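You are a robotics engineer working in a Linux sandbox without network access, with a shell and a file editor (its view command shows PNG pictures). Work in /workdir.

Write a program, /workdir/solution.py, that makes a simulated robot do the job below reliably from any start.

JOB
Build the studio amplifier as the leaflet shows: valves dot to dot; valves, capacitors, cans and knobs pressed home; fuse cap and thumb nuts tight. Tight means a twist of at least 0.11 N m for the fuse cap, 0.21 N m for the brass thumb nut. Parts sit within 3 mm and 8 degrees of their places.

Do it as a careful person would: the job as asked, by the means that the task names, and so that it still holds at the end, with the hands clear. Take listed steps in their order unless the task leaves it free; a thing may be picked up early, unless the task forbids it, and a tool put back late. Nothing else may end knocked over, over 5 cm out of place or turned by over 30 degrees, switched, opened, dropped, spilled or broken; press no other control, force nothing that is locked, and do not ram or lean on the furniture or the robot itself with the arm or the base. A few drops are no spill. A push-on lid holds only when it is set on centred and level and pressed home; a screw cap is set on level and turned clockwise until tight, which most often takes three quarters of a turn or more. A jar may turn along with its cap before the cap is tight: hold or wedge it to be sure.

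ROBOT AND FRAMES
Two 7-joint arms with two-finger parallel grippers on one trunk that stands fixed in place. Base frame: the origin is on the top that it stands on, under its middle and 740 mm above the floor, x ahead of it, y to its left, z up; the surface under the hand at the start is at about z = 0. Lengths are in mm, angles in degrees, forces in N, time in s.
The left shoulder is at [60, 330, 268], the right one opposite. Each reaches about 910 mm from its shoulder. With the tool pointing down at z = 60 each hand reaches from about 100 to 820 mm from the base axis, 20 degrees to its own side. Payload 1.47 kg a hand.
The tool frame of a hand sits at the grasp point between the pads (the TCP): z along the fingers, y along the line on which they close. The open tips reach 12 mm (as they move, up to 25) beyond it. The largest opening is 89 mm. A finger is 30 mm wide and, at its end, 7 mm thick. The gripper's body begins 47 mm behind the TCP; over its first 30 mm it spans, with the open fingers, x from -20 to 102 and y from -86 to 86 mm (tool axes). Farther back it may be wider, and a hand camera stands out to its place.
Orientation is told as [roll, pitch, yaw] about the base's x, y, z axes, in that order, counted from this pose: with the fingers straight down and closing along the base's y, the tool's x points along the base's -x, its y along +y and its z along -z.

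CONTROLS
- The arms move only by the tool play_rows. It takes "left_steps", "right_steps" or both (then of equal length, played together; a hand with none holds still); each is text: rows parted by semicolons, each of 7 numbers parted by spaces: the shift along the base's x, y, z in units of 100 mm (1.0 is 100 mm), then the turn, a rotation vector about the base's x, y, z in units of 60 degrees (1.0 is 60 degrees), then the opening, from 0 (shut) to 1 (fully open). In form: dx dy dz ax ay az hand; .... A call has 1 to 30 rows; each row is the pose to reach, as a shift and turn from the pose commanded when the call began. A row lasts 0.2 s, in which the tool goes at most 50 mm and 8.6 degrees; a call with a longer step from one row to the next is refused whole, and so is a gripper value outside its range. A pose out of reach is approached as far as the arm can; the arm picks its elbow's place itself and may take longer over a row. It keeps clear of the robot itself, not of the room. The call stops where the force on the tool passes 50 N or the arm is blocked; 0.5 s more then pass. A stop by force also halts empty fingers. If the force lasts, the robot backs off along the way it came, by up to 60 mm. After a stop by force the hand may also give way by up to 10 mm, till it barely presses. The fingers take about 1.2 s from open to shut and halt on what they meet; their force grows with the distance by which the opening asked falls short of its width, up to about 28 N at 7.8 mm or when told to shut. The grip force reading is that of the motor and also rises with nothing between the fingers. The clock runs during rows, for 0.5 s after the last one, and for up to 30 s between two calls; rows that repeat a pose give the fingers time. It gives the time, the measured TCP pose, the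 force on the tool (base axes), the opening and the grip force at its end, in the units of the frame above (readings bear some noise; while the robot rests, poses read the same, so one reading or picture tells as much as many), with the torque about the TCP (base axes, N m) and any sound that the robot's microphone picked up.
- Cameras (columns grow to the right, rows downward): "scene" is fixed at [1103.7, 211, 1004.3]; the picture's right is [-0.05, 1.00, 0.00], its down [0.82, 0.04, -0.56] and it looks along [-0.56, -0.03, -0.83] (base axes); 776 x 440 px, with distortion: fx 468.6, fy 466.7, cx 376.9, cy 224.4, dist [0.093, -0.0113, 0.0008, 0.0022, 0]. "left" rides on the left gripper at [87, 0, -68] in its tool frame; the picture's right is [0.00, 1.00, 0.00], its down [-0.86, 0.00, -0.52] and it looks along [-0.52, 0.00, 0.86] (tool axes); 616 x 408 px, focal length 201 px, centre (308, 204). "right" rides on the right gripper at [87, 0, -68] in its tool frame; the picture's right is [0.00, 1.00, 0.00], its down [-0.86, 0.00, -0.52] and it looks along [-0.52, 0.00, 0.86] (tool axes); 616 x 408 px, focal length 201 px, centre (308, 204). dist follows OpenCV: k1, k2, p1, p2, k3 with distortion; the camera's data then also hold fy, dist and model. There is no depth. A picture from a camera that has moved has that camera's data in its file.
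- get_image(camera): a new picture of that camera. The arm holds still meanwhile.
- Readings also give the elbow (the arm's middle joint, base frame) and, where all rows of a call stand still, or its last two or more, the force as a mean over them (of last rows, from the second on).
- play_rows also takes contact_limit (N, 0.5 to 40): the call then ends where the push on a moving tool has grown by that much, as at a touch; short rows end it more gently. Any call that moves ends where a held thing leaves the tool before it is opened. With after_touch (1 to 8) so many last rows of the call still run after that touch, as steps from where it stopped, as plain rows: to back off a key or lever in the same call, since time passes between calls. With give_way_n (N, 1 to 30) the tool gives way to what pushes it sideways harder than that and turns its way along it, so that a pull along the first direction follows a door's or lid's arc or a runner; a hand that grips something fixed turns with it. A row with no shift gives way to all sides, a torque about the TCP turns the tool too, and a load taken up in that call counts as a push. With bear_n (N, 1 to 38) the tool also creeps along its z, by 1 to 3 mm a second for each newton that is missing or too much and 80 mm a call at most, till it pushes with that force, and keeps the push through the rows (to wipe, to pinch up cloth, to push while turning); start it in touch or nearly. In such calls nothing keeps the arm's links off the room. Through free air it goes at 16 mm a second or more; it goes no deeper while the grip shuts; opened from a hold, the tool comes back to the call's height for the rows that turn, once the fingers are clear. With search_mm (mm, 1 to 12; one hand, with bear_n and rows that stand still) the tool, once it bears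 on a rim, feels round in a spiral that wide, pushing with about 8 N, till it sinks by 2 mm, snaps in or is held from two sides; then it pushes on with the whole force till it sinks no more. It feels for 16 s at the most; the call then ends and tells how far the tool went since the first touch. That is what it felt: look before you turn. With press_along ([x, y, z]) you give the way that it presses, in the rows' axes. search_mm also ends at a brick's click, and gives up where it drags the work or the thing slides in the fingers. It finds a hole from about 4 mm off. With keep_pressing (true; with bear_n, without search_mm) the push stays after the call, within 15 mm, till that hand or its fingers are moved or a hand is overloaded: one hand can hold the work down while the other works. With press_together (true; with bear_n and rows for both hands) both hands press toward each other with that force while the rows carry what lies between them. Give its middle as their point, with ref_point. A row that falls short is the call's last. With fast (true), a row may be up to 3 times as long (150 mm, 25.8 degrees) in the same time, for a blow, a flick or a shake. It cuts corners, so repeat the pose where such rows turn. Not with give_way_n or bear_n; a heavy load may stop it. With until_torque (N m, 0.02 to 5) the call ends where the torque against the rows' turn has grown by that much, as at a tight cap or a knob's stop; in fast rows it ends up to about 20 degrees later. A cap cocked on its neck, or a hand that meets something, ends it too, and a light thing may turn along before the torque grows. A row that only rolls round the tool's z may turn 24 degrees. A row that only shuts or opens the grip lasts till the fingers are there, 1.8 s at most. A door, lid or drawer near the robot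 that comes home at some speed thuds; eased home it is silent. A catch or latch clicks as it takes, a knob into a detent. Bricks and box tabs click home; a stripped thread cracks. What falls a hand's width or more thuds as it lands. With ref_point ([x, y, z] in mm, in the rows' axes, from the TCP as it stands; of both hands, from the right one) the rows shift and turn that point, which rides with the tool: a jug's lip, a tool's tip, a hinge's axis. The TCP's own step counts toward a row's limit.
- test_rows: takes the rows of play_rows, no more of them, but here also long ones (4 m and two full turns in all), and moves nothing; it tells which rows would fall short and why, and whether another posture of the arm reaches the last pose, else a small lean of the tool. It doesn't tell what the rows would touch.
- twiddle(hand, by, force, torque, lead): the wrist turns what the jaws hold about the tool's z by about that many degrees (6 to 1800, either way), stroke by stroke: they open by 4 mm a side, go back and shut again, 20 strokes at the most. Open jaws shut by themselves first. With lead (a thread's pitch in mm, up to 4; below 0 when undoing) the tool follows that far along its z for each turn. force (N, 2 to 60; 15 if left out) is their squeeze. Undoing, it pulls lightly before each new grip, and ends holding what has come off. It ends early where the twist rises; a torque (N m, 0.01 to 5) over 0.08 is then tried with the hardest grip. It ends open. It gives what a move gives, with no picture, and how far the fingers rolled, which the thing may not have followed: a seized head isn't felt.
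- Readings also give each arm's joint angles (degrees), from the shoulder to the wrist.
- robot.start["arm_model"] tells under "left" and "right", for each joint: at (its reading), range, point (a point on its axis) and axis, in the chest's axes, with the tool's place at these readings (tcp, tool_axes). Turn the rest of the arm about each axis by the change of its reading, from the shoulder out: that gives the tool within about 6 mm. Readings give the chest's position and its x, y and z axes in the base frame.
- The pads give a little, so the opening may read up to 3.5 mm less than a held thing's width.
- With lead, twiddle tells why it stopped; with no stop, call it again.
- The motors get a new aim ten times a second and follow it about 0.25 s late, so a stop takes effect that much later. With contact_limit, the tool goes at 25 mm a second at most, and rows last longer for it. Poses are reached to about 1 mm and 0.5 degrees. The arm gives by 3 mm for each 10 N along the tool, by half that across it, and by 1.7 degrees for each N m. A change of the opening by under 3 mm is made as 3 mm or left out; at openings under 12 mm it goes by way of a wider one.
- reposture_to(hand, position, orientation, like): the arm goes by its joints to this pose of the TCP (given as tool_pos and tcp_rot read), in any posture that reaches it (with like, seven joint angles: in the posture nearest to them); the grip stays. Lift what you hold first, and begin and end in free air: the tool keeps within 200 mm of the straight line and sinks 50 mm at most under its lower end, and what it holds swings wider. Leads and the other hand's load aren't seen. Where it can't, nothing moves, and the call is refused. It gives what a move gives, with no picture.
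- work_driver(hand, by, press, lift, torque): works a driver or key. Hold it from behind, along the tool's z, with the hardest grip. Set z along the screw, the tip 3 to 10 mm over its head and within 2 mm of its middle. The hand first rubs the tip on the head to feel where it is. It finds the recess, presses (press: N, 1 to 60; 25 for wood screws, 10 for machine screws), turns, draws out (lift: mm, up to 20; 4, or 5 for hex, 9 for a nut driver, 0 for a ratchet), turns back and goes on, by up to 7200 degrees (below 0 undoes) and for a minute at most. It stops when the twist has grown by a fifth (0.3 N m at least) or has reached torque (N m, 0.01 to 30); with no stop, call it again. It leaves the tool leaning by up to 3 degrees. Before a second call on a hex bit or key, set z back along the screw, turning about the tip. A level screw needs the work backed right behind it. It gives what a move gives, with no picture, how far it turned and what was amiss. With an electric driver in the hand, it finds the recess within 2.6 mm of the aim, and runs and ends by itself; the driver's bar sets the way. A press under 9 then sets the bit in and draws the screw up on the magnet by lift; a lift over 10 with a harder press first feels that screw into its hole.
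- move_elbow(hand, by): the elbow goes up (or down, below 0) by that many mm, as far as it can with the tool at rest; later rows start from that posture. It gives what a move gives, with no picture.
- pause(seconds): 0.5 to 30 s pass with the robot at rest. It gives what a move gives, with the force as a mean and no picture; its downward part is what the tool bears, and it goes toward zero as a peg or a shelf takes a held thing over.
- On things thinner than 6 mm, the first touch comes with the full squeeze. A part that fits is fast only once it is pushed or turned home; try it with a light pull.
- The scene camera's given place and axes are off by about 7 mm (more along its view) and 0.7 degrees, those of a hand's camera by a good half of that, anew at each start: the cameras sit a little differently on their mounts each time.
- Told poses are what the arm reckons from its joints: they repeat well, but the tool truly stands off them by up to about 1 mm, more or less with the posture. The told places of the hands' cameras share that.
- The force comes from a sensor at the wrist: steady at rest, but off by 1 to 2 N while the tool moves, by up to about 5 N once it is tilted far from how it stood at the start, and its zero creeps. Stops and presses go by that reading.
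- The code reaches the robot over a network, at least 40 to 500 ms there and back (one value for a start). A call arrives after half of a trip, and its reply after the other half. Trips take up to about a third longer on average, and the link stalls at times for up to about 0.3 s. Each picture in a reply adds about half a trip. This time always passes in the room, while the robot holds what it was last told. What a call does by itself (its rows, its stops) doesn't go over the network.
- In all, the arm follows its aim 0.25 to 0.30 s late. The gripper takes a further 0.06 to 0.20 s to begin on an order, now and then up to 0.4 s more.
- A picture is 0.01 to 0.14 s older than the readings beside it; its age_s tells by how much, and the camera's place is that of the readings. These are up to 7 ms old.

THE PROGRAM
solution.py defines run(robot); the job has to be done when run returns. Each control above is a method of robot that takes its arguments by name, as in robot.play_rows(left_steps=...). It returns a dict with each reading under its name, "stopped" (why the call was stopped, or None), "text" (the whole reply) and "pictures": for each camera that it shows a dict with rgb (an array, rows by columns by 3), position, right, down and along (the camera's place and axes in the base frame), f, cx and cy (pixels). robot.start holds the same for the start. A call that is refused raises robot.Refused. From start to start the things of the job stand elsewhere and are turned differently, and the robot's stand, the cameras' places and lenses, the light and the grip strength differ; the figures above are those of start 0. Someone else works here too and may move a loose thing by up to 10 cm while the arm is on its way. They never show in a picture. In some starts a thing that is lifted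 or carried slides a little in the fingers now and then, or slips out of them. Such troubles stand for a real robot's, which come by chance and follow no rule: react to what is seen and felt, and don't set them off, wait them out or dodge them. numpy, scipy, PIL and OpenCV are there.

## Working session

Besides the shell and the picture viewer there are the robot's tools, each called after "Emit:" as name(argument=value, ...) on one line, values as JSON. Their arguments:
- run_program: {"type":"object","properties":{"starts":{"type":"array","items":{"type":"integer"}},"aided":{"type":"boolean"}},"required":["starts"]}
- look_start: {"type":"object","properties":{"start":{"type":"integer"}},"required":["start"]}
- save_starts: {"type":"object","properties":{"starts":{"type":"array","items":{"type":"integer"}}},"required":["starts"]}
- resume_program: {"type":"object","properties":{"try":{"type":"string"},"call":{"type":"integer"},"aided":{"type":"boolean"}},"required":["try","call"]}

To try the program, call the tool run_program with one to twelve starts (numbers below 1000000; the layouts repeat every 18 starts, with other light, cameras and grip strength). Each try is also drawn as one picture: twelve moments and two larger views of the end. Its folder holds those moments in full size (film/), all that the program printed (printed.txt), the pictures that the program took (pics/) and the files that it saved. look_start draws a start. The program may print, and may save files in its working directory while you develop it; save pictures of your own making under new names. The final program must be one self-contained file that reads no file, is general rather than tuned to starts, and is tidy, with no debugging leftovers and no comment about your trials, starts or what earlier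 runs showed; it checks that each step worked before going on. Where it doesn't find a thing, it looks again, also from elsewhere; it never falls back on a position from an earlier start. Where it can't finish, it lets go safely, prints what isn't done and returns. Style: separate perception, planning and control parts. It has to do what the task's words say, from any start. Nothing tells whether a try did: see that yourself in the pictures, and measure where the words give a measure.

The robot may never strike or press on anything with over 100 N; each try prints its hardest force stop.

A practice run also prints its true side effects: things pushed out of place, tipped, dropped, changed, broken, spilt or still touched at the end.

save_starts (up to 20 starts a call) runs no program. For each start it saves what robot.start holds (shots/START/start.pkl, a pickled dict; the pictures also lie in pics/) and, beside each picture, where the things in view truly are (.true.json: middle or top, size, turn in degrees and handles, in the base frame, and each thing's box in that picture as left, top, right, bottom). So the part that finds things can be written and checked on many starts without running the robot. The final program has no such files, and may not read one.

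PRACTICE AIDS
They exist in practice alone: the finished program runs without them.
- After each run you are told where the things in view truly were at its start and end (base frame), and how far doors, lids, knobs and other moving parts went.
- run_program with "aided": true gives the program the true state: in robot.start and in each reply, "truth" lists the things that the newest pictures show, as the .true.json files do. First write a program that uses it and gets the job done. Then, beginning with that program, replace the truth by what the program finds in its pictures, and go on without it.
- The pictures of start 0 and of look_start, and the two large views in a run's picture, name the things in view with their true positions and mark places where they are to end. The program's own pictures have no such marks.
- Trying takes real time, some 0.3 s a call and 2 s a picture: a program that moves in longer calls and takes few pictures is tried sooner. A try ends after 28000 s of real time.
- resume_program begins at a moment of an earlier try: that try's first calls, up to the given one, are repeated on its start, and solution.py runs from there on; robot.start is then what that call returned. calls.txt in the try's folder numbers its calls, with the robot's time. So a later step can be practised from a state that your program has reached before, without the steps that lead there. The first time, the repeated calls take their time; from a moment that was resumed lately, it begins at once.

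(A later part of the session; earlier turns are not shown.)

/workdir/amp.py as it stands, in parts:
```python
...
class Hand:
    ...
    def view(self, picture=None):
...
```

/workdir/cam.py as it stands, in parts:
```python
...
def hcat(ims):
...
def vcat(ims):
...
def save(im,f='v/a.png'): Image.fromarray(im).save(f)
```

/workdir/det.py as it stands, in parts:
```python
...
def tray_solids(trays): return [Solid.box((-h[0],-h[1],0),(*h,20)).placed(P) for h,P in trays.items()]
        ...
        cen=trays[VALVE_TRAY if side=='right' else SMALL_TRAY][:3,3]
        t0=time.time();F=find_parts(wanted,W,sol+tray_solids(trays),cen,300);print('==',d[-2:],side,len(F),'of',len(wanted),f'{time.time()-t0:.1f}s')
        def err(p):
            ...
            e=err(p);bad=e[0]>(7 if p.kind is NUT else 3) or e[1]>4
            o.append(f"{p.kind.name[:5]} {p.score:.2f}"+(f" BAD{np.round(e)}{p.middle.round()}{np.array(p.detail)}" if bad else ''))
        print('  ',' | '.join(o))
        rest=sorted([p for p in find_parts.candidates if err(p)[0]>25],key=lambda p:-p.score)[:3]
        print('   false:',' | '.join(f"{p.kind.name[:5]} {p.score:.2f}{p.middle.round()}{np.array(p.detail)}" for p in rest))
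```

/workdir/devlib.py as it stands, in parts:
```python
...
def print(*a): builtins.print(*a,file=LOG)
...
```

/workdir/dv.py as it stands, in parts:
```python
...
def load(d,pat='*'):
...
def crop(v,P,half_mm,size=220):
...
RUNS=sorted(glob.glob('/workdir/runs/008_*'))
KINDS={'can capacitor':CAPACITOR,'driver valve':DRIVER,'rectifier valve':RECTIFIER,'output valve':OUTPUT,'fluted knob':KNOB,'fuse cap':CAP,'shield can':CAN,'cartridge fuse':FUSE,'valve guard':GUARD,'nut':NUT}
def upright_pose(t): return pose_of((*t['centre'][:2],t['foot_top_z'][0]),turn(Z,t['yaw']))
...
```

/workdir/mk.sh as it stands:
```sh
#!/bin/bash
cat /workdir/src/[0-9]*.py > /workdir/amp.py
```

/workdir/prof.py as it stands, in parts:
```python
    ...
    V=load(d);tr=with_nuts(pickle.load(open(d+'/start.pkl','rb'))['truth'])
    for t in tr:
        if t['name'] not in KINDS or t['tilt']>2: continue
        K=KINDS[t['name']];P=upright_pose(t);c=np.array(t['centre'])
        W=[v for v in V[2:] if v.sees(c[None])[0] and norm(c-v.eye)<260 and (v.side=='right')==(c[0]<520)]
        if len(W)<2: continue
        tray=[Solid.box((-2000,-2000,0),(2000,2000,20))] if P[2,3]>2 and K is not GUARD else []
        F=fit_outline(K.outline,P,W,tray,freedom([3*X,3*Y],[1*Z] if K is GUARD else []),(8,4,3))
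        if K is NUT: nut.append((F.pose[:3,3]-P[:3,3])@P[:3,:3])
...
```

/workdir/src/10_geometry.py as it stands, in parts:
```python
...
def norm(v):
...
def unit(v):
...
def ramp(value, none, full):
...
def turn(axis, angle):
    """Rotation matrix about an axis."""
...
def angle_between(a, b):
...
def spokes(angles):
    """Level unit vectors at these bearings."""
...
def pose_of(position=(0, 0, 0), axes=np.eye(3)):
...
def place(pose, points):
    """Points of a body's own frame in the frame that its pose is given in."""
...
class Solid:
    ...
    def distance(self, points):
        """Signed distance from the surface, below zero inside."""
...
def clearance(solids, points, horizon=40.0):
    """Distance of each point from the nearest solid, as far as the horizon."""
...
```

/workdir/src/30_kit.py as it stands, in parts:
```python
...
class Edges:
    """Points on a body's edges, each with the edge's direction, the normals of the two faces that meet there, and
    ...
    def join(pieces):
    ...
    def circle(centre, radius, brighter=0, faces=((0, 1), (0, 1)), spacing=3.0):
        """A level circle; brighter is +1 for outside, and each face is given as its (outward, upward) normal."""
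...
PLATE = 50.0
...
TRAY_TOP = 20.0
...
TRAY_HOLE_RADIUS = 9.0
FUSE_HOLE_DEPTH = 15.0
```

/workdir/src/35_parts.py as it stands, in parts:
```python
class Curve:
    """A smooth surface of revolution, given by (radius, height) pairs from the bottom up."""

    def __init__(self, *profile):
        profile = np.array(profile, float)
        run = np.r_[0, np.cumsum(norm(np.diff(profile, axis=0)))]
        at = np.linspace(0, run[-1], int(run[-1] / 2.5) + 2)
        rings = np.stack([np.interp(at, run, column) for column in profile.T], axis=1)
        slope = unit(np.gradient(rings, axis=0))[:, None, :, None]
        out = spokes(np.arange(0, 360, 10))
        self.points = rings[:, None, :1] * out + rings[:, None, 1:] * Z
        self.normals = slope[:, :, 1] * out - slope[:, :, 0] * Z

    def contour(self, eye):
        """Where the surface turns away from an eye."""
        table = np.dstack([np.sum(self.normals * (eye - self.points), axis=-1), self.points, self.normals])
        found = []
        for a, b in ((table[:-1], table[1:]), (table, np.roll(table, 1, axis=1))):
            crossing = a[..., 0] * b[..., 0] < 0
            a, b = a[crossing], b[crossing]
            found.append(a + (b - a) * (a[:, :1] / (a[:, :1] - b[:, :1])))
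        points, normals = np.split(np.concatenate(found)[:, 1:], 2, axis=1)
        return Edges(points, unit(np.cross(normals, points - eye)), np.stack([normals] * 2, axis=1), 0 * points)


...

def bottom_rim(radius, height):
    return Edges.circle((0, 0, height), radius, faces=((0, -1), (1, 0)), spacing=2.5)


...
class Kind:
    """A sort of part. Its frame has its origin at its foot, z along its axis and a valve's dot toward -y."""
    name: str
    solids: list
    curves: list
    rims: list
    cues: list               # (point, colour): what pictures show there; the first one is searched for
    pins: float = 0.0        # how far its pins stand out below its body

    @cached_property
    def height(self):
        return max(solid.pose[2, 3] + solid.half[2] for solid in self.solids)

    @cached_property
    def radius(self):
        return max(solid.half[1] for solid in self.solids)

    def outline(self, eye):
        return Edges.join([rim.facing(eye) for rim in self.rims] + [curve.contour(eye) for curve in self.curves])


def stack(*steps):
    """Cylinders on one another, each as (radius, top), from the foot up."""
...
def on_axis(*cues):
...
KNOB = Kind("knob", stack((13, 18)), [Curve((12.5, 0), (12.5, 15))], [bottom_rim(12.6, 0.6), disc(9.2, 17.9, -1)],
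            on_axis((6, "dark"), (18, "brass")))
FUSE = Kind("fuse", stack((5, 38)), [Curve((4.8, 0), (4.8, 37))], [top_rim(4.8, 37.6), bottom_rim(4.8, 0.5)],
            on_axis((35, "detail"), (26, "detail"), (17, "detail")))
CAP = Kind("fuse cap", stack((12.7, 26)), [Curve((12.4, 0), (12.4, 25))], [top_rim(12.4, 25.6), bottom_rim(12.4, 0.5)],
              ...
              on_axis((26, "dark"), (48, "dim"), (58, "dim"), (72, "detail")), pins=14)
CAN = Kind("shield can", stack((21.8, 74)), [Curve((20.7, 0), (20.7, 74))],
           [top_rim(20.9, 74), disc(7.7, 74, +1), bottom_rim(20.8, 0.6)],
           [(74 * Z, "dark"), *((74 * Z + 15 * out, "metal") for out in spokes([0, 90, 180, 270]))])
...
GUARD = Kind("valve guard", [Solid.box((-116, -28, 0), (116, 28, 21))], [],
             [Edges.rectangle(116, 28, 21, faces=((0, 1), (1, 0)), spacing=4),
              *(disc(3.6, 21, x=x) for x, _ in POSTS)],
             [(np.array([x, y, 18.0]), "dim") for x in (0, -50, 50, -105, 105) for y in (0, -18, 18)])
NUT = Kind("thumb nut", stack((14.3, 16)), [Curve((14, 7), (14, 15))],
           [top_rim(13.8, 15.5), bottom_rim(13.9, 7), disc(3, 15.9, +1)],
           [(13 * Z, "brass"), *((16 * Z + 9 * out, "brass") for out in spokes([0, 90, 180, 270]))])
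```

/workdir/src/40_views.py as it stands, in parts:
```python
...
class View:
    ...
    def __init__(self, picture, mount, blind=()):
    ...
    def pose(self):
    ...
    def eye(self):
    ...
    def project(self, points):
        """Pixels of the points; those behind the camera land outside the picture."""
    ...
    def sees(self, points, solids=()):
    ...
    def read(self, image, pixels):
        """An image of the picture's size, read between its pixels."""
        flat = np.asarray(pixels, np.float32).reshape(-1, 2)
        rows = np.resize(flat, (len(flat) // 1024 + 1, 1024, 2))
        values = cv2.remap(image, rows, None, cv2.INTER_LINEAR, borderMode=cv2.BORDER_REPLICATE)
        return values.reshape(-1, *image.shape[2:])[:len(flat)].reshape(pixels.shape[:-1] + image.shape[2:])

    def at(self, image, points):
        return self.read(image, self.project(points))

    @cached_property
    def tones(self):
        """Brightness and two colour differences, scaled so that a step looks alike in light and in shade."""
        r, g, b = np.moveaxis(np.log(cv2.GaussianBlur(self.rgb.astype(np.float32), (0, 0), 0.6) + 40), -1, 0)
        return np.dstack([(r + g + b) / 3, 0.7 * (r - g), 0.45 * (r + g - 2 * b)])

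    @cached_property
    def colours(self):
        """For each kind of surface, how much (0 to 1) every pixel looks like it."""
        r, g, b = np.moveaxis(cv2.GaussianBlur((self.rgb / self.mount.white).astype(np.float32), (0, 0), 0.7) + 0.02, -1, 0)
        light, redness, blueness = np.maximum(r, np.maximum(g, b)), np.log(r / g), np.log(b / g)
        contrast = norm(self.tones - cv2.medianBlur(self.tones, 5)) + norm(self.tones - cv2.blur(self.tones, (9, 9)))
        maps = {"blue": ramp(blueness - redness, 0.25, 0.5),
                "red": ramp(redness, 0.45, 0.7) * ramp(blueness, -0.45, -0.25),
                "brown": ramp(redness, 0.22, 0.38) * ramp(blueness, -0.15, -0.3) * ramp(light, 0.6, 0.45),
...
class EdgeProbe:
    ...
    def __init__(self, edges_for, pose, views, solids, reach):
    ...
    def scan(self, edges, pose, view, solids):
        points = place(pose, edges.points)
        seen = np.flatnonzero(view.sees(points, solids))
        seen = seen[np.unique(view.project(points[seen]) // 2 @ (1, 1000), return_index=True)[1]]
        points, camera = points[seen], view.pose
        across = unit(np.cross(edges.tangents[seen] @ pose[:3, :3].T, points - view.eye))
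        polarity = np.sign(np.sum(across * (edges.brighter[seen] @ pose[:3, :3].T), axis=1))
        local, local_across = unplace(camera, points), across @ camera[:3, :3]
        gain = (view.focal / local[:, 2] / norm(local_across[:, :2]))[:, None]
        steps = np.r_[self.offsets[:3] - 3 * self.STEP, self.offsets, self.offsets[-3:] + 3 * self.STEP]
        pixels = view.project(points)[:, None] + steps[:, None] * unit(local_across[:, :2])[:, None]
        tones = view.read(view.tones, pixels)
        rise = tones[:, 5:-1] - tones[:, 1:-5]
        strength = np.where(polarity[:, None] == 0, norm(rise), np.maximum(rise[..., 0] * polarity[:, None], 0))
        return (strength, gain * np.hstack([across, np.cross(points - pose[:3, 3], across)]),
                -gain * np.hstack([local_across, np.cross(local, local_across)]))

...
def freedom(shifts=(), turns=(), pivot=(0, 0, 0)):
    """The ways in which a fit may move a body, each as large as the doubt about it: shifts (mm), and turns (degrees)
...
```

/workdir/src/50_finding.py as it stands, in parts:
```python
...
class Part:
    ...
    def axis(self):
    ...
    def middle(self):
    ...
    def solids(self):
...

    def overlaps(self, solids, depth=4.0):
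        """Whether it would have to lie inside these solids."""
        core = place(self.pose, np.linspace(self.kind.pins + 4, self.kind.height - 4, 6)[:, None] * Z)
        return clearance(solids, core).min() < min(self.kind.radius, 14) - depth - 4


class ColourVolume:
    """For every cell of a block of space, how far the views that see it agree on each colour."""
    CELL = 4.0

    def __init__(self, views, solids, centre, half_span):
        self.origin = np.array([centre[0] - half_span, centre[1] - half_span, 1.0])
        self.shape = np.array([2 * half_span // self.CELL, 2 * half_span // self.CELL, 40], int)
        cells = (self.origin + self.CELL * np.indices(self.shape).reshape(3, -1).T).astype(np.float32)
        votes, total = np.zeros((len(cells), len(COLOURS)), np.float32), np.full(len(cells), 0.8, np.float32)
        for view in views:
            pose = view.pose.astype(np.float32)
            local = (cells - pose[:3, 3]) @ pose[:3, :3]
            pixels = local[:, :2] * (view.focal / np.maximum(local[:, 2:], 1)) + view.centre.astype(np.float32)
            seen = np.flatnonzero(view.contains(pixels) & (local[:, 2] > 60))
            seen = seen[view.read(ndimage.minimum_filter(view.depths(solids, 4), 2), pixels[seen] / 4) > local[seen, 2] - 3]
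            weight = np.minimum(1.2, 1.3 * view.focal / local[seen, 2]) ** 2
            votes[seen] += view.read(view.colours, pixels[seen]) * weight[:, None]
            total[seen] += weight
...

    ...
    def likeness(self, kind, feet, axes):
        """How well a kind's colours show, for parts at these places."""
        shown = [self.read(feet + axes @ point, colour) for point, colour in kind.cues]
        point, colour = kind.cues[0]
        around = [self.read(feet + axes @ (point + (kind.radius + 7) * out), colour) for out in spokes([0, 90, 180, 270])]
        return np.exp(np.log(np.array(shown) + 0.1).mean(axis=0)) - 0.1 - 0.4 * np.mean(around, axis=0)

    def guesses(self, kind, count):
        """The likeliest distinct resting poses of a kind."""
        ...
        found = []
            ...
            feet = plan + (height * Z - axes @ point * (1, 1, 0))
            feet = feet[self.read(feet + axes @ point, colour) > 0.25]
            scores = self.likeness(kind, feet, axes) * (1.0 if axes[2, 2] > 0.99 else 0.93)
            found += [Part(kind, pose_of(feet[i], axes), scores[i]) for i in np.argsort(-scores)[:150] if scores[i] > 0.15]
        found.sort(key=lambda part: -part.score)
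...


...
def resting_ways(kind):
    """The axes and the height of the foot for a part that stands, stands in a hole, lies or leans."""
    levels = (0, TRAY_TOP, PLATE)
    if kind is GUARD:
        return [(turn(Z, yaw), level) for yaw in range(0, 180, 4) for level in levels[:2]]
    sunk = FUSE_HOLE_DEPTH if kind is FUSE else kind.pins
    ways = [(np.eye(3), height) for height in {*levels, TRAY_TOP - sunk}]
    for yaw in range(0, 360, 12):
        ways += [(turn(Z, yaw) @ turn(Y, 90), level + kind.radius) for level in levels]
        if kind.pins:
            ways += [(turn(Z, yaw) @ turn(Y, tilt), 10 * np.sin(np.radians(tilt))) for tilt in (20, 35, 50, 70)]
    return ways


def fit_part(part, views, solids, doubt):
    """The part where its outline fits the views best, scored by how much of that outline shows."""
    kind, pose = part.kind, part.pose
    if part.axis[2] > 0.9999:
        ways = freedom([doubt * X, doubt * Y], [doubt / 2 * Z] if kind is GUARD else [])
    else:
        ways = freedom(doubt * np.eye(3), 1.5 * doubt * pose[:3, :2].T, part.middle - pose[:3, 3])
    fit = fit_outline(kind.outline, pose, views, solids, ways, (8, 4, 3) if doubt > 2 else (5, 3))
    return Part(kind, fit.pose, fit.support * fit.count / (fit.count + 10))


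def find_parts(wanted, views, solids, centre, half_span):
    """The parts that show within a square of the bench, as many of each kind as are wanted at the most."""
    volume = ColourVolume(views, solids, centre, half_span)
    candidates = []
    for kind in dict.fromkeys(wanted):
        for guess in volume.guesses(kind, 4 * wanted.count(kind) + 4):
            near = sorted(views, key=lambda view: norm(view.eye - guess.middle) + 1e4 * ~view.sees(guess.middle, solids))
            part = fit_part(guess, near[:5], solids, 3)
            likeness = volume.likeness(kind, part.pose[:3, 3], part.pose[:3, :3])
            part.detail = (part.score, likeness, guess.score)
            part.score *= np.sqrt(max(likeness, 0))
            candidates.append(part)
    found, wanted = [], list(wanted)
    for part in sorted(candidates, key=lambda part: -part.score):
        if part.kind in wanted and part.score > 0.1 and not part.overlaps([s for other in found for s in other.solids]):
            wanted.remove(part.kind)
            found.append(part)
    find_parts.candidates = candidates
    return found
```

```bash
cd /workdir && python - <<'E'
p='src/40_views.py';s=open(p).read()
i=s.index("        steps = np.r_[self.offsets[:3]");j=s.index("        return (strength, gain")
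s=s[:i]+'''        steps = np.r_[self.offsets[:2] - 2 * self.STEP, self.offsets, self.offsets[-2:] + 2 * self.STEP]
        normal = unit(local_across[:, None, :2])
        pixels = view.project(points)[:, None] + steps[:, None] * normal
        one, other = (view.read(view.tones, pixels + side * normal[..., ::-1] * (1, -1)) for side in (-0.8, 0.8))
        rise = (one[:, 4:] + other[:, 4:] - one[:, :-4] - other[:, :-4]) / 2
        strength = np.maximum(norm(rise) - 0.8 * norm(one - other)[:, 2:-2], 0)
        strength *= ramp(rise[..., 0] * polarity[:, None], -0.03, 0)
'''+s[j:]
open(p,'w').write(s)
p='src/35_parts.py';s=open(p).read()
s=s.replace('''    def __init__(self, *profile):
        profile = np.array(profile, float)
''','''    def __init__(self, *profile, brighter=+1):
        profile, self.brighter = np.array(profile, float), brighter
''').replace("np.stack([normals] * 2, axis=1), 0 * points)","np.stack([normals] * 2, axis=1),\n                     self.brighter * normals)")
s=s.replace('''def bottom_rim(radius, height):
    return Edges.circle((0, 0, height), radius, faces''','''def bottom_rim(radius, height, brighter=+1):
    return Edges.circle((0, 0, height), radius, brighter, faces''')
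s=s.replace("Curve((4.8, 0), (4.8, 37))","Curve((4.8, 0), (4.8, 37), brighter=0)").replace("Curve((20.7, 0), (20.7, 74))","Curve((20.7, 0), (20.7, 74), brighter=0)").replace("Curve((14, 7), (14, 15))","Curve((14, 7), (14, 15), brighter=0)")
s=s.replace("bottom_rim(4.8, 0.5)","bottom_rim(4.8, 0.5, 0)").replace("bottom_rim(20.8, 0.6)","bottom_rim(20.8, 0.6, 0)").replace("bottom_rim(13.9, 7)","bottom_rim(13.9, 7, 0)")
s=s.replace("for x in (0, -50, 50, -105, 105) for y in (0, -18, 18)","for x in (0, -110, 110) for y in (0, -20, 20)")
s=s.replace('''    def outline(self''','''    @cached_property
    def surround(self):
        """Points beside the first cue that lie clear of the part."""
        reach = np.max([solid.half for solid in self.solids], axis=0) + 7
        return self.cues[0][0] + reach * spokes([0, 90, 180, 270])

    def outline(self''')
open(p,'w').write(s)
p='src/50_finding.py';s=open(p).read()
s=s.replace('''        point, colour = kind.cues[0]
        around = [self.read(feet + axes @ (point + (kind.radius + 7) * out), colour) for out in spokes([0, 90, 180, 270])]
''','''        around = [self.read(feet + axes @ point, kind.cues[0][1]) for point in kind.surround]
''')
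s=s.replace("def guesses(self, kind, count):","def guesses(self, kind, count, ground):")
s=s.replace('''            feet = feet[self.read(feet + axes @ point, colour) > 0.25]
            scores = self.likeness(kind, feet, axes) * (1.0 if axes[2, 2] > 0.99 else 0.93)
''','''            level = ground(feet + (axes[:, 2] * kind.height / 2 if axes[2, 2] < 0.1 else 0))
            feet[:, 2] += level
            feet = feet[(feet[:, 2] >= 0) & (self.read(feet + axes @ point, colour) > 0.25)]
            scores = self.likeness(kind, feet, axes) * plausibility(axes[:, 2])
''')
i=s.index("    levels = (0, TRAY_TOP, PLATE)");j=s.index("def fit_part")
s=s[:i]+'''    if kind is GUARD:
        return [(turn(Z, yaw), 0) for yaw in range(0, 180, 4)]
    ways = [(np.eye(3), -sunk) for sunk in {0, FUSE_HOLE_DEPTH if kind is FUSE else kind.pins}]
    for yaw in range(0, 360, 10):
        ways.append((turn(Z, yaw) @ turn(Y, 90), kind.radius))
        if kind.pins:
            ways += [(turn(Z, yaw) @ turn(Y, tilt), 10 * np.sin(np.radians(tilt))) for tilt in (24, 36, 50, 70)]
    return ways


def plausibility(axis):
    """Parts mostly stand or lie, and seldom lean."""
    return 1.0 if axis[2] > 0.9999 else 0.9 if abs(axis[2]) < 0.15 else 0.8


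'''+s[j:]
s=s.replace('''    else:
        ways = freedom(doubt * np.eye(3), 1.5''','''    elif abs(part.axis[2]) < 0.15:
        ways = freedom([doubt * X, doubt * Y, 0.5 * Z], [1.5 * doubt * Z, np.cross(Z, part.axis)], part.middle - pose[:3, 3])
    else:
        ways = freedom(doubt * np.eye(3), 1.5''')
s=s.replace("def find_parts(wanted, views, solids, centre, half_span):","def find_parts(wanted, views, solids, centre, half_span, ground):").replace("4 * wanted.count(kind) + 4)","3 * wanted.count(kind) + 4, ground)")
s=s.replace("part.score *= np.sqrt(max(likeness, 0))","part.score *= np.sqrt(max(likeness, 0)) * plausibility(part.axis)")
s=s.replace("for other in found for s in other.solids])","for other in found for s in other.solids] + solids)")
open(p,'w').write(s)
p='det.py';s=open(p).read()
s=s.replace("        t0=time.time();","""        def ground(P):
            g=np.zeros(len(P))
            for s in tray_solids(trays): g[s.distance(P*(1,1,0)+(0,0,5))<0]=20
            g[sol[5].distance(P*(1,1,0)+(0,0,5))<0]=-100
            return g
        t0=time.time();""").replace("cen,300)","cen,300,ground)").replace("{np.array(p.detail)}","{np.array(p.detail)}t{angle_between(p.axis,Z):.0f}")
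open(p,'w').write(s)
E
./mk.sh; python det.py 0 2 7
```

```text
== 19 right 5 of 7 7.1s
   recti 0.35 | capac 0.34 | drive 0.26 | drive 0.22 | outpu 0.11 BAD[11. 14.][ 92. -84.  74.][0.18 0.57 0.45]t14
   false: drive 0.11[ 298. -242.   15.][0.19 0.46 0.55]t90 | outpu 0.07[ 74. -84.  43.][0.11 0.44 0.39]t90 | drive 0.05[281. -30.  14.][0.11 0.27 0.56]t90
== 19 left 7 of 10 5.6s
   thumb 0.27 BAD[12. 90.][718. 318.  34.][0.37 0.67 0.7 ]t90 | fuse  0.26 BAD[ 2. 90.][829. 320.  33.][0.41 0.52 0.52]t90 | thumb 0.26 BAD[10. 90.][652. 278.  34.][0.33 0.74 0.69]t90 | knob 0.23 BAD[ 5. 90.][731. 247.  33.][0.46 0.3  0.48]t90 | knob 0.21 BAD[ 5. 90.][779. 283.  33.][0.46 0.25 0.53]t90 | knob 0.19 BAD[ 4. 90.][684. 210.  32.][0.38 0.32 0.49]t90 | fuse 0.14 BAD[236.   0.][550. 347.  24.][0.22 0.37 0.73]t0
   false: valve 0.26[596. 422.  30.][0.47 0.31 0.38]t0 | fuse 0.21[735. 240.  39.][0.27 0.6  0.67]t0 | valve 0.19[548. 386.  30.][0.38 0.24 0.37]t0
== 22 right 6 of 7 7.6s
   capac 0.38 | drive 0.30 | drive 0.17 BAD[6. 2.][438. -90.  14.][0.25 0.57 0.6 ]t90 | recti 0.15 BAD[7. 1.][95. 74. 18.][0.24 0.5  0.55]t89 | outpu 0.14 BAD[10. 14.][ 85. -99.  73.][0.22 0.65 0.5 ]t14 | capac 0.11 BAD[13.  0.][ 171. -160.   62.][0.22 0.26 0.38]t0
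   false: drive 0.21[ 167. -159.   46.][0.32 0.43 0.59]t0 | drive 0.14[327. -78.  14.][0.21 0.57 0.59]t90 | drive 0.09[320. -49.  15.][0.14 0.56 0.59]t90
== 22 left 9 of 10 5.9s
   thumb 0.25 BAD[12. 91.][666. 318.  34.][0.3  0.81 0.72]t91 | fuse  0.24 BAD[ 2. 90.][773. 341.  33.][0.39 0.44 0.53]t90 | thumb 0.23 BAD[ 7. 90.][613. 266.  34.][0.28 0.84 0.74]t90 | knob 0.23 BAD[ 5. 90.][647. 209.  33.][0.4  0.41 0.47]t90 | fuse 0.16 BAD[132.  90.][592. 225.  25.][0.26 0.47 0.72]t90 | knob 0.15 BAD[ 6. 90.][729. 298.  32.][0.29 0.33 0.42]t90 | knob 0.15 BAD[ 5. 90.][689. 253.  33.][0.35 0.23 0.4 ]t90 | shiel 0.14 BAD[259.   0.][501. 623.  37.][0.21 0.44 0.6 ]t0 | shiel 0.14 BAD[282.   0.][385. 543.  37.][0.21 0.44 0.65]t0
   false: fuse 0.16[592. 225.  25.][0.26 0.47 0.72]t90 | fuse 0.16[466.  55.  19.][0.21 0.57 0.72]t0 | shiel 0.14[501. 623.  37.][0.21 0.44 0.6 ]t0
== 30 right 6 of 7 7.7s
   recti 0.32 | drive 0.26 BAD[5. 4.][ 375. -240.   16.][0.36 0.65 0.65]t89 | outpu 0.21 BAD[4. 6.][ 95. -82.  69.][0.34 0.62 0.56]t6 | capac 0.14 BAD[6. 8.][ 179. -143.   56.][0.25 0.5  0.37]t8 | outpu 0.12 BAD[14. 22.][244. -86.  79.][0.2  0.52 0.53]t22 | capac 0.10 BAD[12. 26.][ 276. -190.   62.][0.2  0.43 0.42]t26
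   false: drive 0.17[ 181. -143.   46.][0.24 0.48 0.61]t0 | recti 0.08[91. 39. 54.][0.1  0.62 0.62]t0 | recti 0.07[86. 39. 54.][0.13 0.5  0.55]t29
== 30 left 9 of 10 5.5s
   fuse  0.26 BAD[ 1. 90.][844. 319.  33.][0.45 0.42 0.42]t90 | thumb 0.25 BAD[ 6. 90.][682. 257.  34.][0.31 0.77 0.72]t90 | fuse 0.20 BAD[273.   0.][519. 358.  24.][0.27 0.53 0.72]t0 | thumb 0.19 BAD[ 7. 90.][735. 315.  34.][0.25 0.72 0.65]t90 | knob 0.18 BAD[ 5. 90.][799. 276.  33.][0.4  0.27 0.51]t90 | knob 0.18 BAD[ 4. 90.][713. 195.  33.][0.35 0.31 0.54]t90 | shiel 0.14 BAD[280.   0.][473. 544.  37.][0.19 0.54 0.68]t0 | shiel 0.13 BAD[236.   0.][410. 384.  37.][0.17 0.63 0.63]t0 | knob 0.13 BAD[ 4. 91.][756. 235.  33.][0.37 0.16 0.49]t91
   false: valve 0.36[579. 371.  30.][0.47 0.59 0.53]t0 | valve 0.34[597. 389.  30.][0.49 0.48 0.58]t0 | valve 0.23[571. 363.  30.][0.48 0.23 0.61]t0
```

```bash
cd /workdir && python - <<'E'
p='src/35_parts.py';s=open(p).read()
s=s.replace("    pins: float = 0.0        # how far its pins stand out below its body","    sunk: float = 0.0        # how deep it stands in a tray's hole").replace("pins=","sunk=")
s=s.replace('(17, "detail")))','(17, "detail")), sunk=15)')
open(p,'w').write(s)
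p='src/30_kit.py';s=open(p).read();s=s.replace("FUSE_HOLE_DEPTH = 15.0\n","");open(p,'w').write(s)
p='src/50_finding.py';s=open(p).read()
i=s.index("    def overlaps(");j=s.index("class ColourVolume")
s=s[:i]+'''    def overlaps(self, solids):
        """Whether it would have to lie inside these solids."""
        kind = self.kind
        radius = min(kind.radius, (kind.height - kind.sunk) / 2, 14)
        core = np.linspace(kind.sunk + radius, kind.height - radius, 6)[:, None] * Z
        return clearance(solids, place(self.pose, core)).min() < radius - 5


'''+s[j:]
s=s.replace("{0, FUSE_HOLE_DEPTH if kind is FUSE else kind.pins}","{0, kind.sunk}").replace("if kind.pins:","if kind.sunk:")
open(p,'w').write(s)
E
./mk.sh; python det.py 0 2 7
```

```text
== 19 right 7 of 7 6.3s
   outpu 0.40 | recti 0.35 | capac 0.34 | capac 0.31 | outpu 0.28 | drive 0.26 | drive 0.22
   false: drive 0.11[ 298. -242.   15.][0.19 0.46 0.55]t90 | outpu 0.07[ 74. -84.  43.][0.11 0.44 0.39]t90 | drive 0.05[281. -30.  14.][0.11 0.27 0.56]t90
== 19 left 10 of 10 5.6s
   thumb 0.57 | thumb 0.56 | shiel 0.54 | fuse  0.51 | knob 0.51 | shiel 0.50 | valve 0.46 | knob 0.45 | knob 0.44 | fuse 0.21 BAD[142.   0.][735. 240.  39.][0.27 0.6  0.67]t0
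   false: valve 0.26[596. 422.  30.][0.47 0.31 0.38]t0 | fuse 0.21[735. 240.  39.][0.27 0.6  0.67]t0 | valve 0.19[548. 386.  30.][0.38 0.24 0.37]t0
== 22 right 7 of 7 6.9s
   outpu 0.42 | capac 0.38 | outpu 0.37 | capac 0.36 | drive 0.30 | drive 0.17 BAD[6. 2.][438. -90.  14.][0.25 0.57 0.6 ]t90 | recti 0.15 BAD[7. 1.][95. 74. 18.][0.24 0.5  0.55]t89
   false: drive 0.21[ 167. -159.   46.][0.32 0.43 0.59]t0 | drive 0.14[327. -78.  14.][0.21 0.57 0.59]t90 | drive 0.09[320. -49.  15.][0.14 0.56 0.59]t90
== 22 left 10 of 10 6.4s
   thumb 0.57 | thumb 0.53 | valve 0.52 | fuse  0.51 | shiel 0.49 | knob 0.45 | knob 0.41 | knob 0.41 | shiel 0.41 | fuse 0.16 BAD[132.  90.][592. 225.  25.][0.26 0.47 0.72]t90
   false: fuse 0.16[592. 225.  25.][0.26 0.47 0.72]t90 | fuse 0.16[466.  55.  19.][0.21 0.57 0.72]t0 | shiel 0.14[501. 623.  37.][0.21 0.44 0.6 ]t0
== 30 right 7 of 7 7.4s
   drive 0.49 | capac 0.48 | capac 0.45 | outpu 0.45 | outpu 0.44 | recti 0.32 | drive 0.26 BAD[5. 4.][ 375. -240.   16.][0.36 0.65 0.65]t89
   false: drive 0.17[ 181. -143.   46.][0.24 0.48 0.61]t0 | recti 0.08[91. 39. 54.][0.1  0.62 0.62]t0 | recti 0.07[86. 39. 54.][0.13 0.5  0.55]t29
== 30 left 10 of 10 5.9s
   valve 0.62 | thumb 0.54 | fuse  0.51 | thumb 0.48 BAD[7. 0.][735. 308.  28.][0.54 0.77 0.77]t0 | shiel 0.43 | knob 0.43 | knob 0.41 | knob 0.41 | shiel 0.39 | fuse 0.20 BAD[273.   0.][519. 358.  24.][0.27 0.53 0.72]t0
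   false: valve 0.36[579. 371.  30.][0.47 0.59 0.53]t0 | valve 0.34[597. 389.  30.][0.49 0.48 0.58]t0 | valve 0.23[571. 363.  30.][0.48 0.23 0.61]t0
```

```bash
cd /workdir && python - <<'E'
p='src/50_finding.py';s=open(p).read()
s=s.replace('''        ways = freedom([doubt * X, doubt * Y, 0.5 * Z], [1.5 * doubt * Z, np.cross(Z, part.axis)], part.middle - pose[:3, 3])
''','''        across = np.cross(Z, part.axis)
        ways = freedom([2 * doubt * part.axis, doubt * across, 0.7 * Z], [1.5 * doubt * Z, 1.5 * across],
                       part.middle - pose[:3, 3])
''')
s=s.replace("    find_parts.candidates = candidates\n","    find_parts.candidates = candidates; find_parts.volume = volume\n")
open(p,'w').write(s)
p='det.py';s=open(p).read()
s+='''        for t in tr:
            K=KINDS.get(t['name'])
            if K in wanted and not any(p.kind is K and norm(p.middle-t['centre'])<8 for p in F):
                P=upright_pose(t);vol=find_parts.volume;S=sol+tray_solids(trays)
                n=[v for v in W if v.sees(np.array(t['centre'],float),S)]
                print('   MISSED',K.name,t['centre'],t['tilt'],'views',[int(norm(v.eye-t['centre'])) for v in n],np.array([vol.read(place(P,q),c) for q,c in K.cues]),np.array([vol.read(place(P,q),K.cues[0][1]) for q in K.surround]),round(fit_part(Part(K,P),n,S,3).score,2) if n else None)
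'''
open(p,'w').write(s)
E
./mk.sh; python det.py 0 1 2 3 4 5 > o1.txt & python det.py 6 7 8 9 10 11 > o2.txt; wait; cat o1.txt o2.txt | grep -E "==|BAD|MISS" | sed -E 's/[a-z]+ +0\.[0-9]+ \| //g'
```

```text
== 19 right 7 of 7 9.4s
== 19 left 10 of 10 9.5s
   fuse 0.21 BAD[142.   0.][735. 240.  39.][0.27 0.6  0.67]t0
   MISSED fuse [784.0, 372.0, 24.0] 0 views [642, 421, 363, 418, 319] [0.78 0.78 0.75] [0.5  0.22 0.68 0.09] 0.5
== 21 right 7 of 7 10.1s
== 21 left 10 of 10 10.1s
== 22 right 7 of 7 9.4s
   drive 0.18 BAD[4. 1.][439. -91.  14.][0.26 0.57 0.6 ]t91 | recti 0.15 BAD[6. 3.][94. 73. 17.][0.24 0.45 0.55]t87
== 22 left 10 of 10 9.5s
   fuse 0.16 BAD[130.  90.][594. 224.  24.][0.25 0.55 0.72]t90
   MISSED fuse [708.0, 161.0, 19.0] 0 views [516, 460, 466, 527, 300, 461, 331] [0.71 0.72 0.62] [0.03 0.48 0.2  0.28] 0.44
== 23 right 7 of 7 9.5s
   capac 0.34 BAD[3. 0.][ 309. -251.   18.][0.52 0.54 0.57]t90 | outpu 0.27
== 23 left 10 of 10 9.7s
   fuse 0.19 BAD[233.   0.][507. 347.  24.][0.25 0.54 0.71]t0
   MISSED fuse [735.0, 396.0, 24.0] 0 views [614, 383, 343, 408, 324] [0.79 0.78 0.75] [0.34 0.22 0.44 0.47] 0.54
== 25 right 7 of 7 7.8s
== 25 left 10 of 10 7.3s
   fuse 0.17 BAD[234.   0.][533. 361.  24.][0.28 0.38 0.69]t0
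   MISSED fuse [763.0, 399.0, 24.0] 0 views [636, 385, 410, 446, 324] [0.78 0.77 0.73] [0.27 0.29 0.42 0.08] 0.41
== 28 right 6 of 7 10.5s
   MISSED capacitor [268.0, -11.0, 37.0] 34 views [316, 461, 391, 306, 329, 455, 434, 317] [0.83 0.79 0.72 0.39] [0.11 0.32 0.   0.22] 0.08
== 28 left 10 of 10 8.3s
   fuse 0.15 BAD[196.   0.][637. 214.  39.][0.2  0.54 0.68]t0
   MISSED fuse [755.0, 369.0, 24.0] 0 views [621, 513, 387, 414, 449, 328] [0.67 0.81 0.8 ] [0.14 0.34 0.57 0.12] 0.42
== 29 right 7 of 7 9.5s
== 29 left 10 of 10 9.4s
== 30 right 7 of 7 10.1s
== 30 left 10 of 10 9.5s
   thumb 0.48 BAD[7. 0.][735. 308.  28.][0.54 0.77 0.77]t0 | fuse 0.20 BAD[273.   0.][519. 358.  24.][0.27 0.53 0.72]t0
   MISSED fuse [792.0, 366.0, 24.0] 0 views [638, 597, 377, 402, 436, 319] [0.81 0.8  0.75] [0.51 0.27 0.56 0.28] 0.45
== 31 right 7 of 7 10.3s
   recti 0.11 BAD[14.  6.][225.  44.  50.][0.2  0.49 0.49]t33
   MISSED rectifier valve [216.0, 54.0, 51.0] 27 views [330, 280, 485] [0.17 0.68 0.46 0.77] [0.13 0.38 0.   0.  ] 0.16
== 31 left 10 of 10 9.1s
== 33 right 7 of 7 10.3s
== 33 left 10 of 10 8.0s
   fuse 0.12 BAD[236.   0.][525. 342.  24.][0.18 0.45 0.7 ]t0
   MISSED fuse [761.0, 356.0, 24.0] 0 views [609, 574, 377, 405, 439, 315] [0.79 0.8  0.69] [0.36 0.39 0.66 0.18] 0.49
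== 34 right 7 of 7 7.7s
== 34 left 10 of 10 9.4s
   fuse 0.21 BAD[148.   0.][658. 417.  24.][0.27 0.61 0.7 ]t0
   MISSED fuse [797.0, 365.0, 24.0] 0 views [625, 524, 417, 348, 414, 314] [0.78 0.81 0.8 ] [0.45 0.2  0.66 0.19] 0.46
== 35 right 6 of 7 10.9s
   MISSED capacitor [182.0, -125.0, 50.0] 0 views [545, 503, 456, 377, 376, 341, 255, 277] [0.33 0.3  0.47 0.14] [0.   0.15 0.19 0.02] 0.66
== 35 left 8 of 10 8.4s
   fuse 0.15 BAD[207.  90.][646. 222.  25.][0.23 0.53 0.68]t90
   MISSED fuse [780.0, 380.0, 24.0] 0 views [630, 373, 398, 433, 310] [0.79 0.79 0.76] [0.28 0.36 0.53 0.16] 0.42
   MISSED knob [724.0, 258.0, 29.0] 0 views [541, 496, 463, 448, 316, 426, 289] [0.23 0.61] [0.01 0.   0.   0.  ] 0.56
   MISSED knob [773.0, 291.0, 29.0] 0 views [590, 542, 504, 428, 342, 446, 295] [0.2  0.64] [0. 0. 0. 0.] 0.53
```

```bash
cd /workdir && cat > t.py <<'E'
from dv import *
R=[]
for d,P,side in((RUNS[11],(182,-125,50),'right'),(RUNS[11],(724,258,29),'left'),(RUNS[5],(268,-11,37),'right'),(RUNS[8],(216,54,51),'right'),(RUNS[2],(90,69,18),'right'),(RUNS[2],(443,-92,14),'right')):
    V=[v for v in load(d) if v.side==side and ('cal' in v.name or 'survey' in v.name) and v.sees(np.array(P,float))]
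    R.append(hcat([crop(v,P,80,200)[0] for v in V[-8:]]))
save(vcat(R))
E
python t.py
```

```text
(no output)
```

View /workdir/v/a.png

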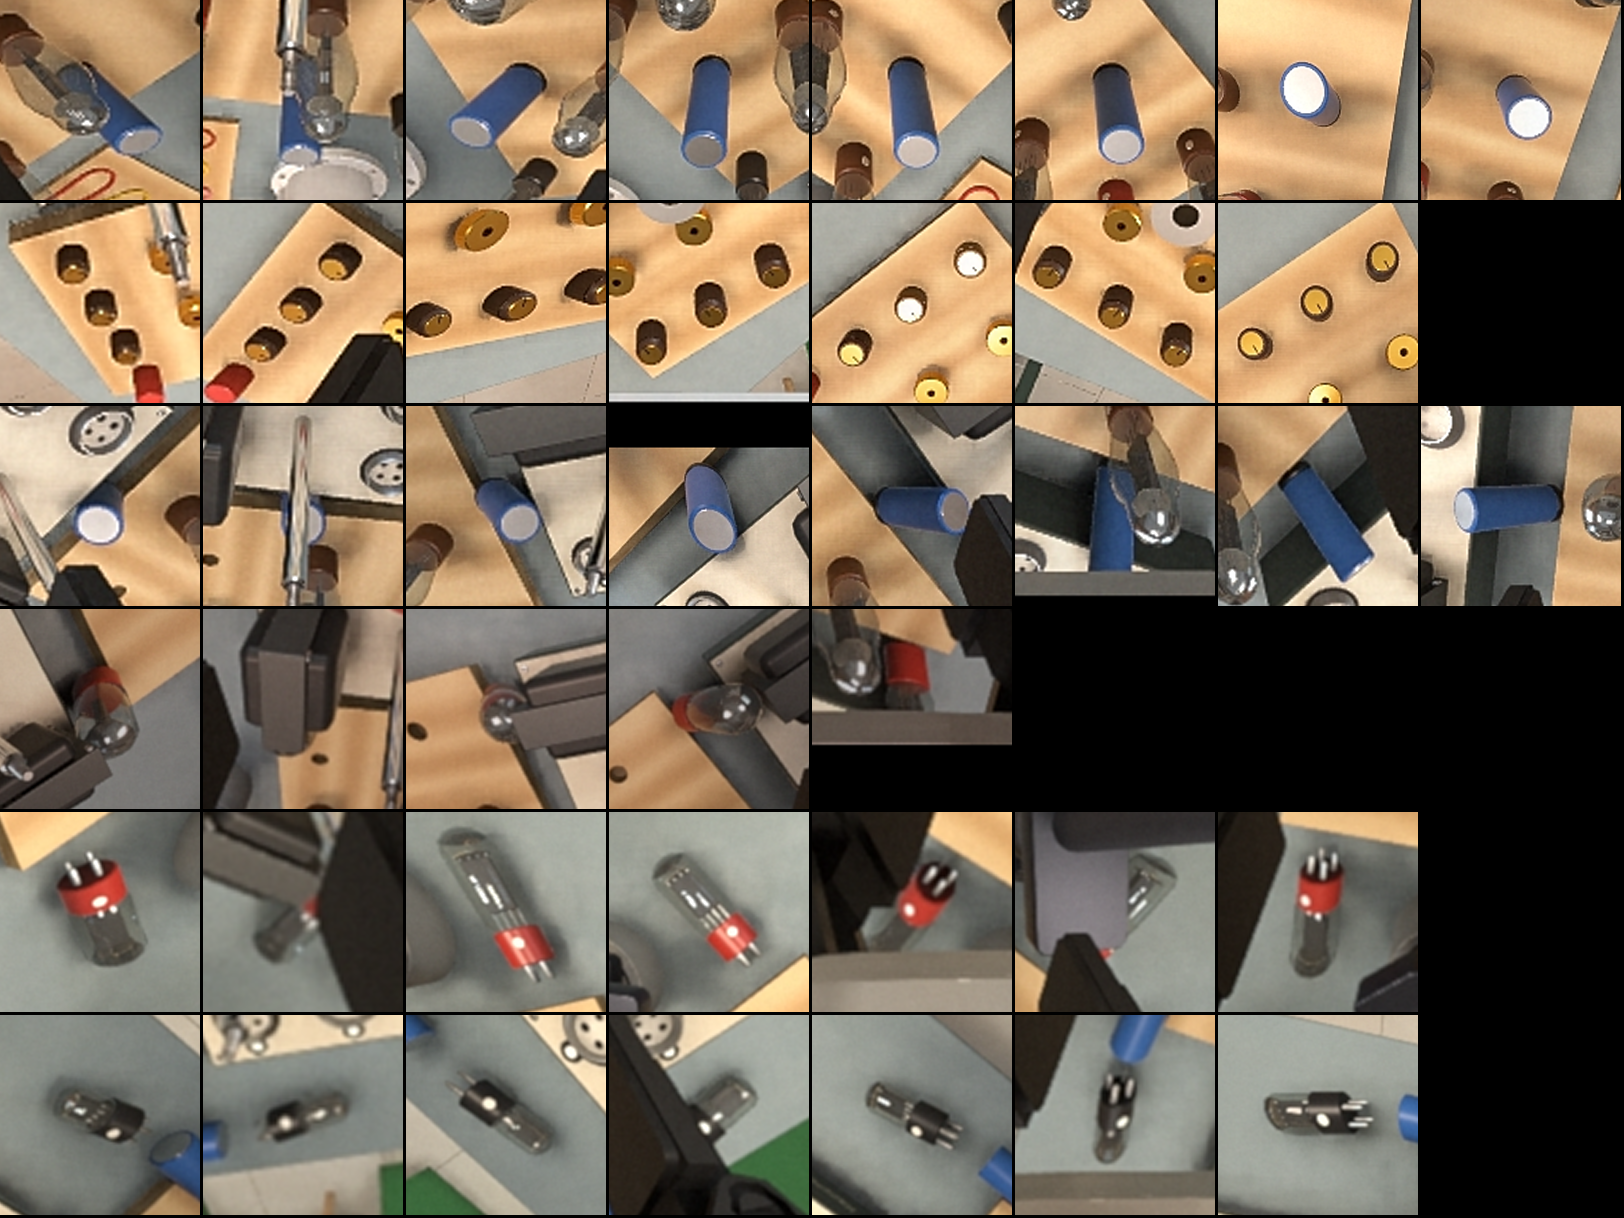

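```bash
cd /workdir && python - <<'E'
p='src/50_finding.py';s=open(p).read()
s=s.replace('''            weight = np.minimum(1.2, 1.3 * view.focal / local[seen, 2]) ** 2
''','''            aslant = ramp(norm(cells[seen, :2] - pose[:2, 3]) / pose[2, 3], -0.1, 0.45)
            weight = aslant * np.minimum(1.1, 1.4 * view.focal / local[seen, 2]) ** 2
''').replace("np.full(len(cells), 0.8, np.float32)","np.full(len(cells), 0.6, np.float32)")
i=s.index("    def guesses(");j=s.index("def plausibility")
s=s[:i]+'''    def guesses(self, kind, ways, count, ground):
        """The likeliest distinct poses of a kind that rests in one of these ways."""
        point, colour = kind.cues[0]
        plan = self.origin * (1, 1, 0) + self.CELL * np.indices([*self.shape[:2], 1]).reshape(3, -1).T
        level, found = ground(plan), []
        for axes, height in ways:
            cues = plan + (level + height + (axes @ point)[2])[:, None] * Z
            feet = cues[(level + height >= 0) & (self.read(cues, colour) > 0.15)] - axes @ point
            scores = self.likeness(kind, feet, axes)
            best = np.argsort(-scores)[:3000 // len(ways) + 30]
            found += [Part(kind, pose_of(feet[i], axes), scores[i]) for i in best if scores[i] > 0.12]
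        found.sort(key=lambda part: -part.score)
        ends = np.array([[part.pose[:3, 3], place(part.pose, kind.cues[-1][0])] for part in found])
        chosen, free = [], np.ones(len(found), bool)
        while free.any() and len(chosen) < count:
            best = int(np.argmax(free))
            chosen.append(found[best])
            free &= norm(ends - ends[best]).max(axis=1) > min(16, 1.5 * kind.radius)
        return chosen


def resting_ways(kind):
    """The axes and the height of the foot, in groups: a part stands (perhaps in a hole), lies or leans."""
    if kind is GUARD:
        return [[(turn(Z, yaw), 0) for yaw in range(0, 180, 4)]]
    groups = [[(np.eye(3), -sunk) for sunk in {0, kind.sunk}],
              [(turn(Z, yaw) @ turn(Y, 90), kind.radius) for yaw in range(0, 360, 10)]]
    if kind.height > 75:
        groups.append([(turn(Z, yaw) @ turn(Y, tilt), height)
                       for yaw in range(0, 360, 12) for tilt in (22, 34, 48, 66) for height in (3, 10)])
    return groups


'''+s[j:]
i=s.index("    candidates = []");j=s.index("    found, wanted = [], list(wanted)")
s=s[:i]+'''    candidates = []
    for kind in dict.fromkeys(wanted):
        for rank, ways in enumerate(resting_ways(kind)):
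            count = (60 if kind is FUSE else 3 * wanted.count(kind) + 3) // (2 if rank else 1)
            for guess in volume.guesses(kind, ways, count, ground):
                near = sorted(views, key=lambda view: norm(view.eye - guess.middle) + 1e4 * ~view.sees(guess.middle, solids))
                part = fit_part(guess, near[:5], solids, 3)
                likeness = volume.likeness(kind, part.pose[:3, 3], part.pose[:3, :3])
                part.detail = (part.score, likeness, guess.score)
                part.score *= np.sqrt(max(likeness, 0)) * plausibility(part.axis)
                candidates.append(part)
'''+s[j:]
open(p,'w').write(s)
p='src/35_parts.py';s=open(p).read()
s=s.replace('on_axis((6, "dark"), (18, "brass"))','on_axis((5, "dim"), (18, "brass"))')
open(p,'w').write(s)
p='det.py';s=open(p).read()
s+='''                print('     near:',' | '.join(f"{p.score:.2f}{p.middle.round()}{np.array(p.detail)}t{angle_between(p.axis,Z):.0f} {p.overlaps(S)}" for p in find_parts.candidates if p.kind is K and norm(p.middle-t['centre'])<25))
        print('   margin',min(p.score for p in F).round(2),max([p.score for p in rest if not p.overlaps([s for q in F if err(q)[0]<8 for s in q.solids]+sol)]+[0]))
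'''
s=s.replace("key=lambda p:-p.score)[:3]","key=lambda p:-p.score)").replace("for p in rest))","for p in rest[:3]))")
open(p,'w').write(s)
E
./mk.sh; cat > detall.sh <<'E'
export OMP_NUM_THREADS=1 OPENBLAS_NUM_THREADS=1
python det.py 0 1 2 3 4 5 > o1.txt & python det.py 6 7 8 9 10 11 > o2.txt; wait; cat o1.txt o2.txt | grep -E "==|BAD|MISS|near|margin" | sed -E 's/[a-z]+ +0\.[0-9]+ \| //g' | tr '\n' ' ' | sed -E 's/==/\n/g; s/ +/ /g; s/(0\.[0-9]{2})[0-9]+/\1/g'
E
bash detall.sh
```

```text
 19 right 7 of 7 8.5s margin 0.22 0.05 
 19 left 10 of 10 9.9s margin 0.39 0.20 
 21 right 7 of 7 8.8s drive 0.24 BAD[24. 1.][384. -98. 15.][0.33 0.69 0.7 ]t91 MISSED driver valve [398.0, -79.0, 14.0] 92 views [433, 424, 468, 379, 316, 455, 474, 344] [0.31 0.38 0.3 0.26] [0.01 0.18 0.17 0.52] 0.13 near: 0.10[392. -85. 14.][0.16 0.48 0.71]t89 False | 0.23[383. -97. 14.][0.31 0.66 0.7 ]t90 False | 0.24[384. -98. 15.][0.33 0.69 0.7 ]t91 False margin 0.24 0.08 
 21 left 10 of 10 9.8s margin 0.35 0.20 
 22 right 7 of 7 9.0s drive 0.18 BAD[4. 1.][439. -91. 14.][0.26 0.6 0.7 ]t91 margin 0.18 0.05 
 22 left 10 of 10 10.5s margin 0.37 0.21 
 23 right 7 of 7 8.9s capac 0.35 BAD[3. 0.][ 309. -251. 18.][0.52 0.56 0.66]t90 | outpu 0.28 margin 0.28 0.08 
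 23 left 10 of 10 10.4s margin 0.45 0.25 
 25 right 7 of 7 8.4s margin 0.35 0.05 
 25 left 10 of 10 9.3s margin 0.32 0.25 
 28 right 7 of 7 8.6s capac 0.18 BAD[3. 2.][267. -11. 40.][0.37 0.35 0.57]t32 margin 0.18 0.09 
 28 left 10 of 10 10.0s margin 0.34 0.22 
 29 right 7 of 7 8.8s margin 0.35 0.02 
 29 left 10 of 10 9.8s margin 0.45 0.18 
 30 right 7 of 7 9.0s margin 0.27 0.04 
 30 left 10 of 10 9.7s thumb 0.49 BAD[7. 0.][735. 308. 28.][0.54 0.8 0.8 ]t0 | fuse 0.37 margin 0.37 0.19 
 31 right 7 of 7 9.0s recti 0.12 BAD[13. 5.][225. 44. 50.][0.21 0.55 0.68]t32 MISSED rectifier valve [216.0, 54.0, 51.0] 27 views [330, 280, 485] [0.21 0.71 0.44 0.8 ] [0.16 0.41 0. 0. ] 0.16 near: 0.11[223. 56. 54.][0.16 0.53 0.53]t0 False | 0.05[214. 33. 54.][0.08 0.33 0.38]t0 False | 0.05[202. 73. 54.][0.1 0.3 0.32]t0 False | 0.05[214. 52. 54.][0.12 0.18 0.2 ]t0 False | 0.05[208. 43. 54.][0.12 0.18 0.17]t0 False | 0.12[225. 44. 50.][0.21 0.55 0.68]t32 False | 0.09[227. 47. 59.][0.16 0.5 0.68]t31 False | 0.09[219. 55. 38.][0.16 0.5 0.68]t52 True margin 0.12 0.14 
 31 left 10 of 10 10.4s margin 0.36 0.22 
 33 right 7 of 7 8.8s margin 0.27 0.03 
 33 left 10 of 10 10.3s margin 0.38 0.21 
 34 right 7 of 7 8.4s margin 0.25 0.03 
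 34 left 10 of 10 9.6s margin 0.39 0.22 
 35 right 7 of 7 8.8s margin 0.39 0.06 
 35 left 10 of 10 9.8s margin 0.36 0.20 
```

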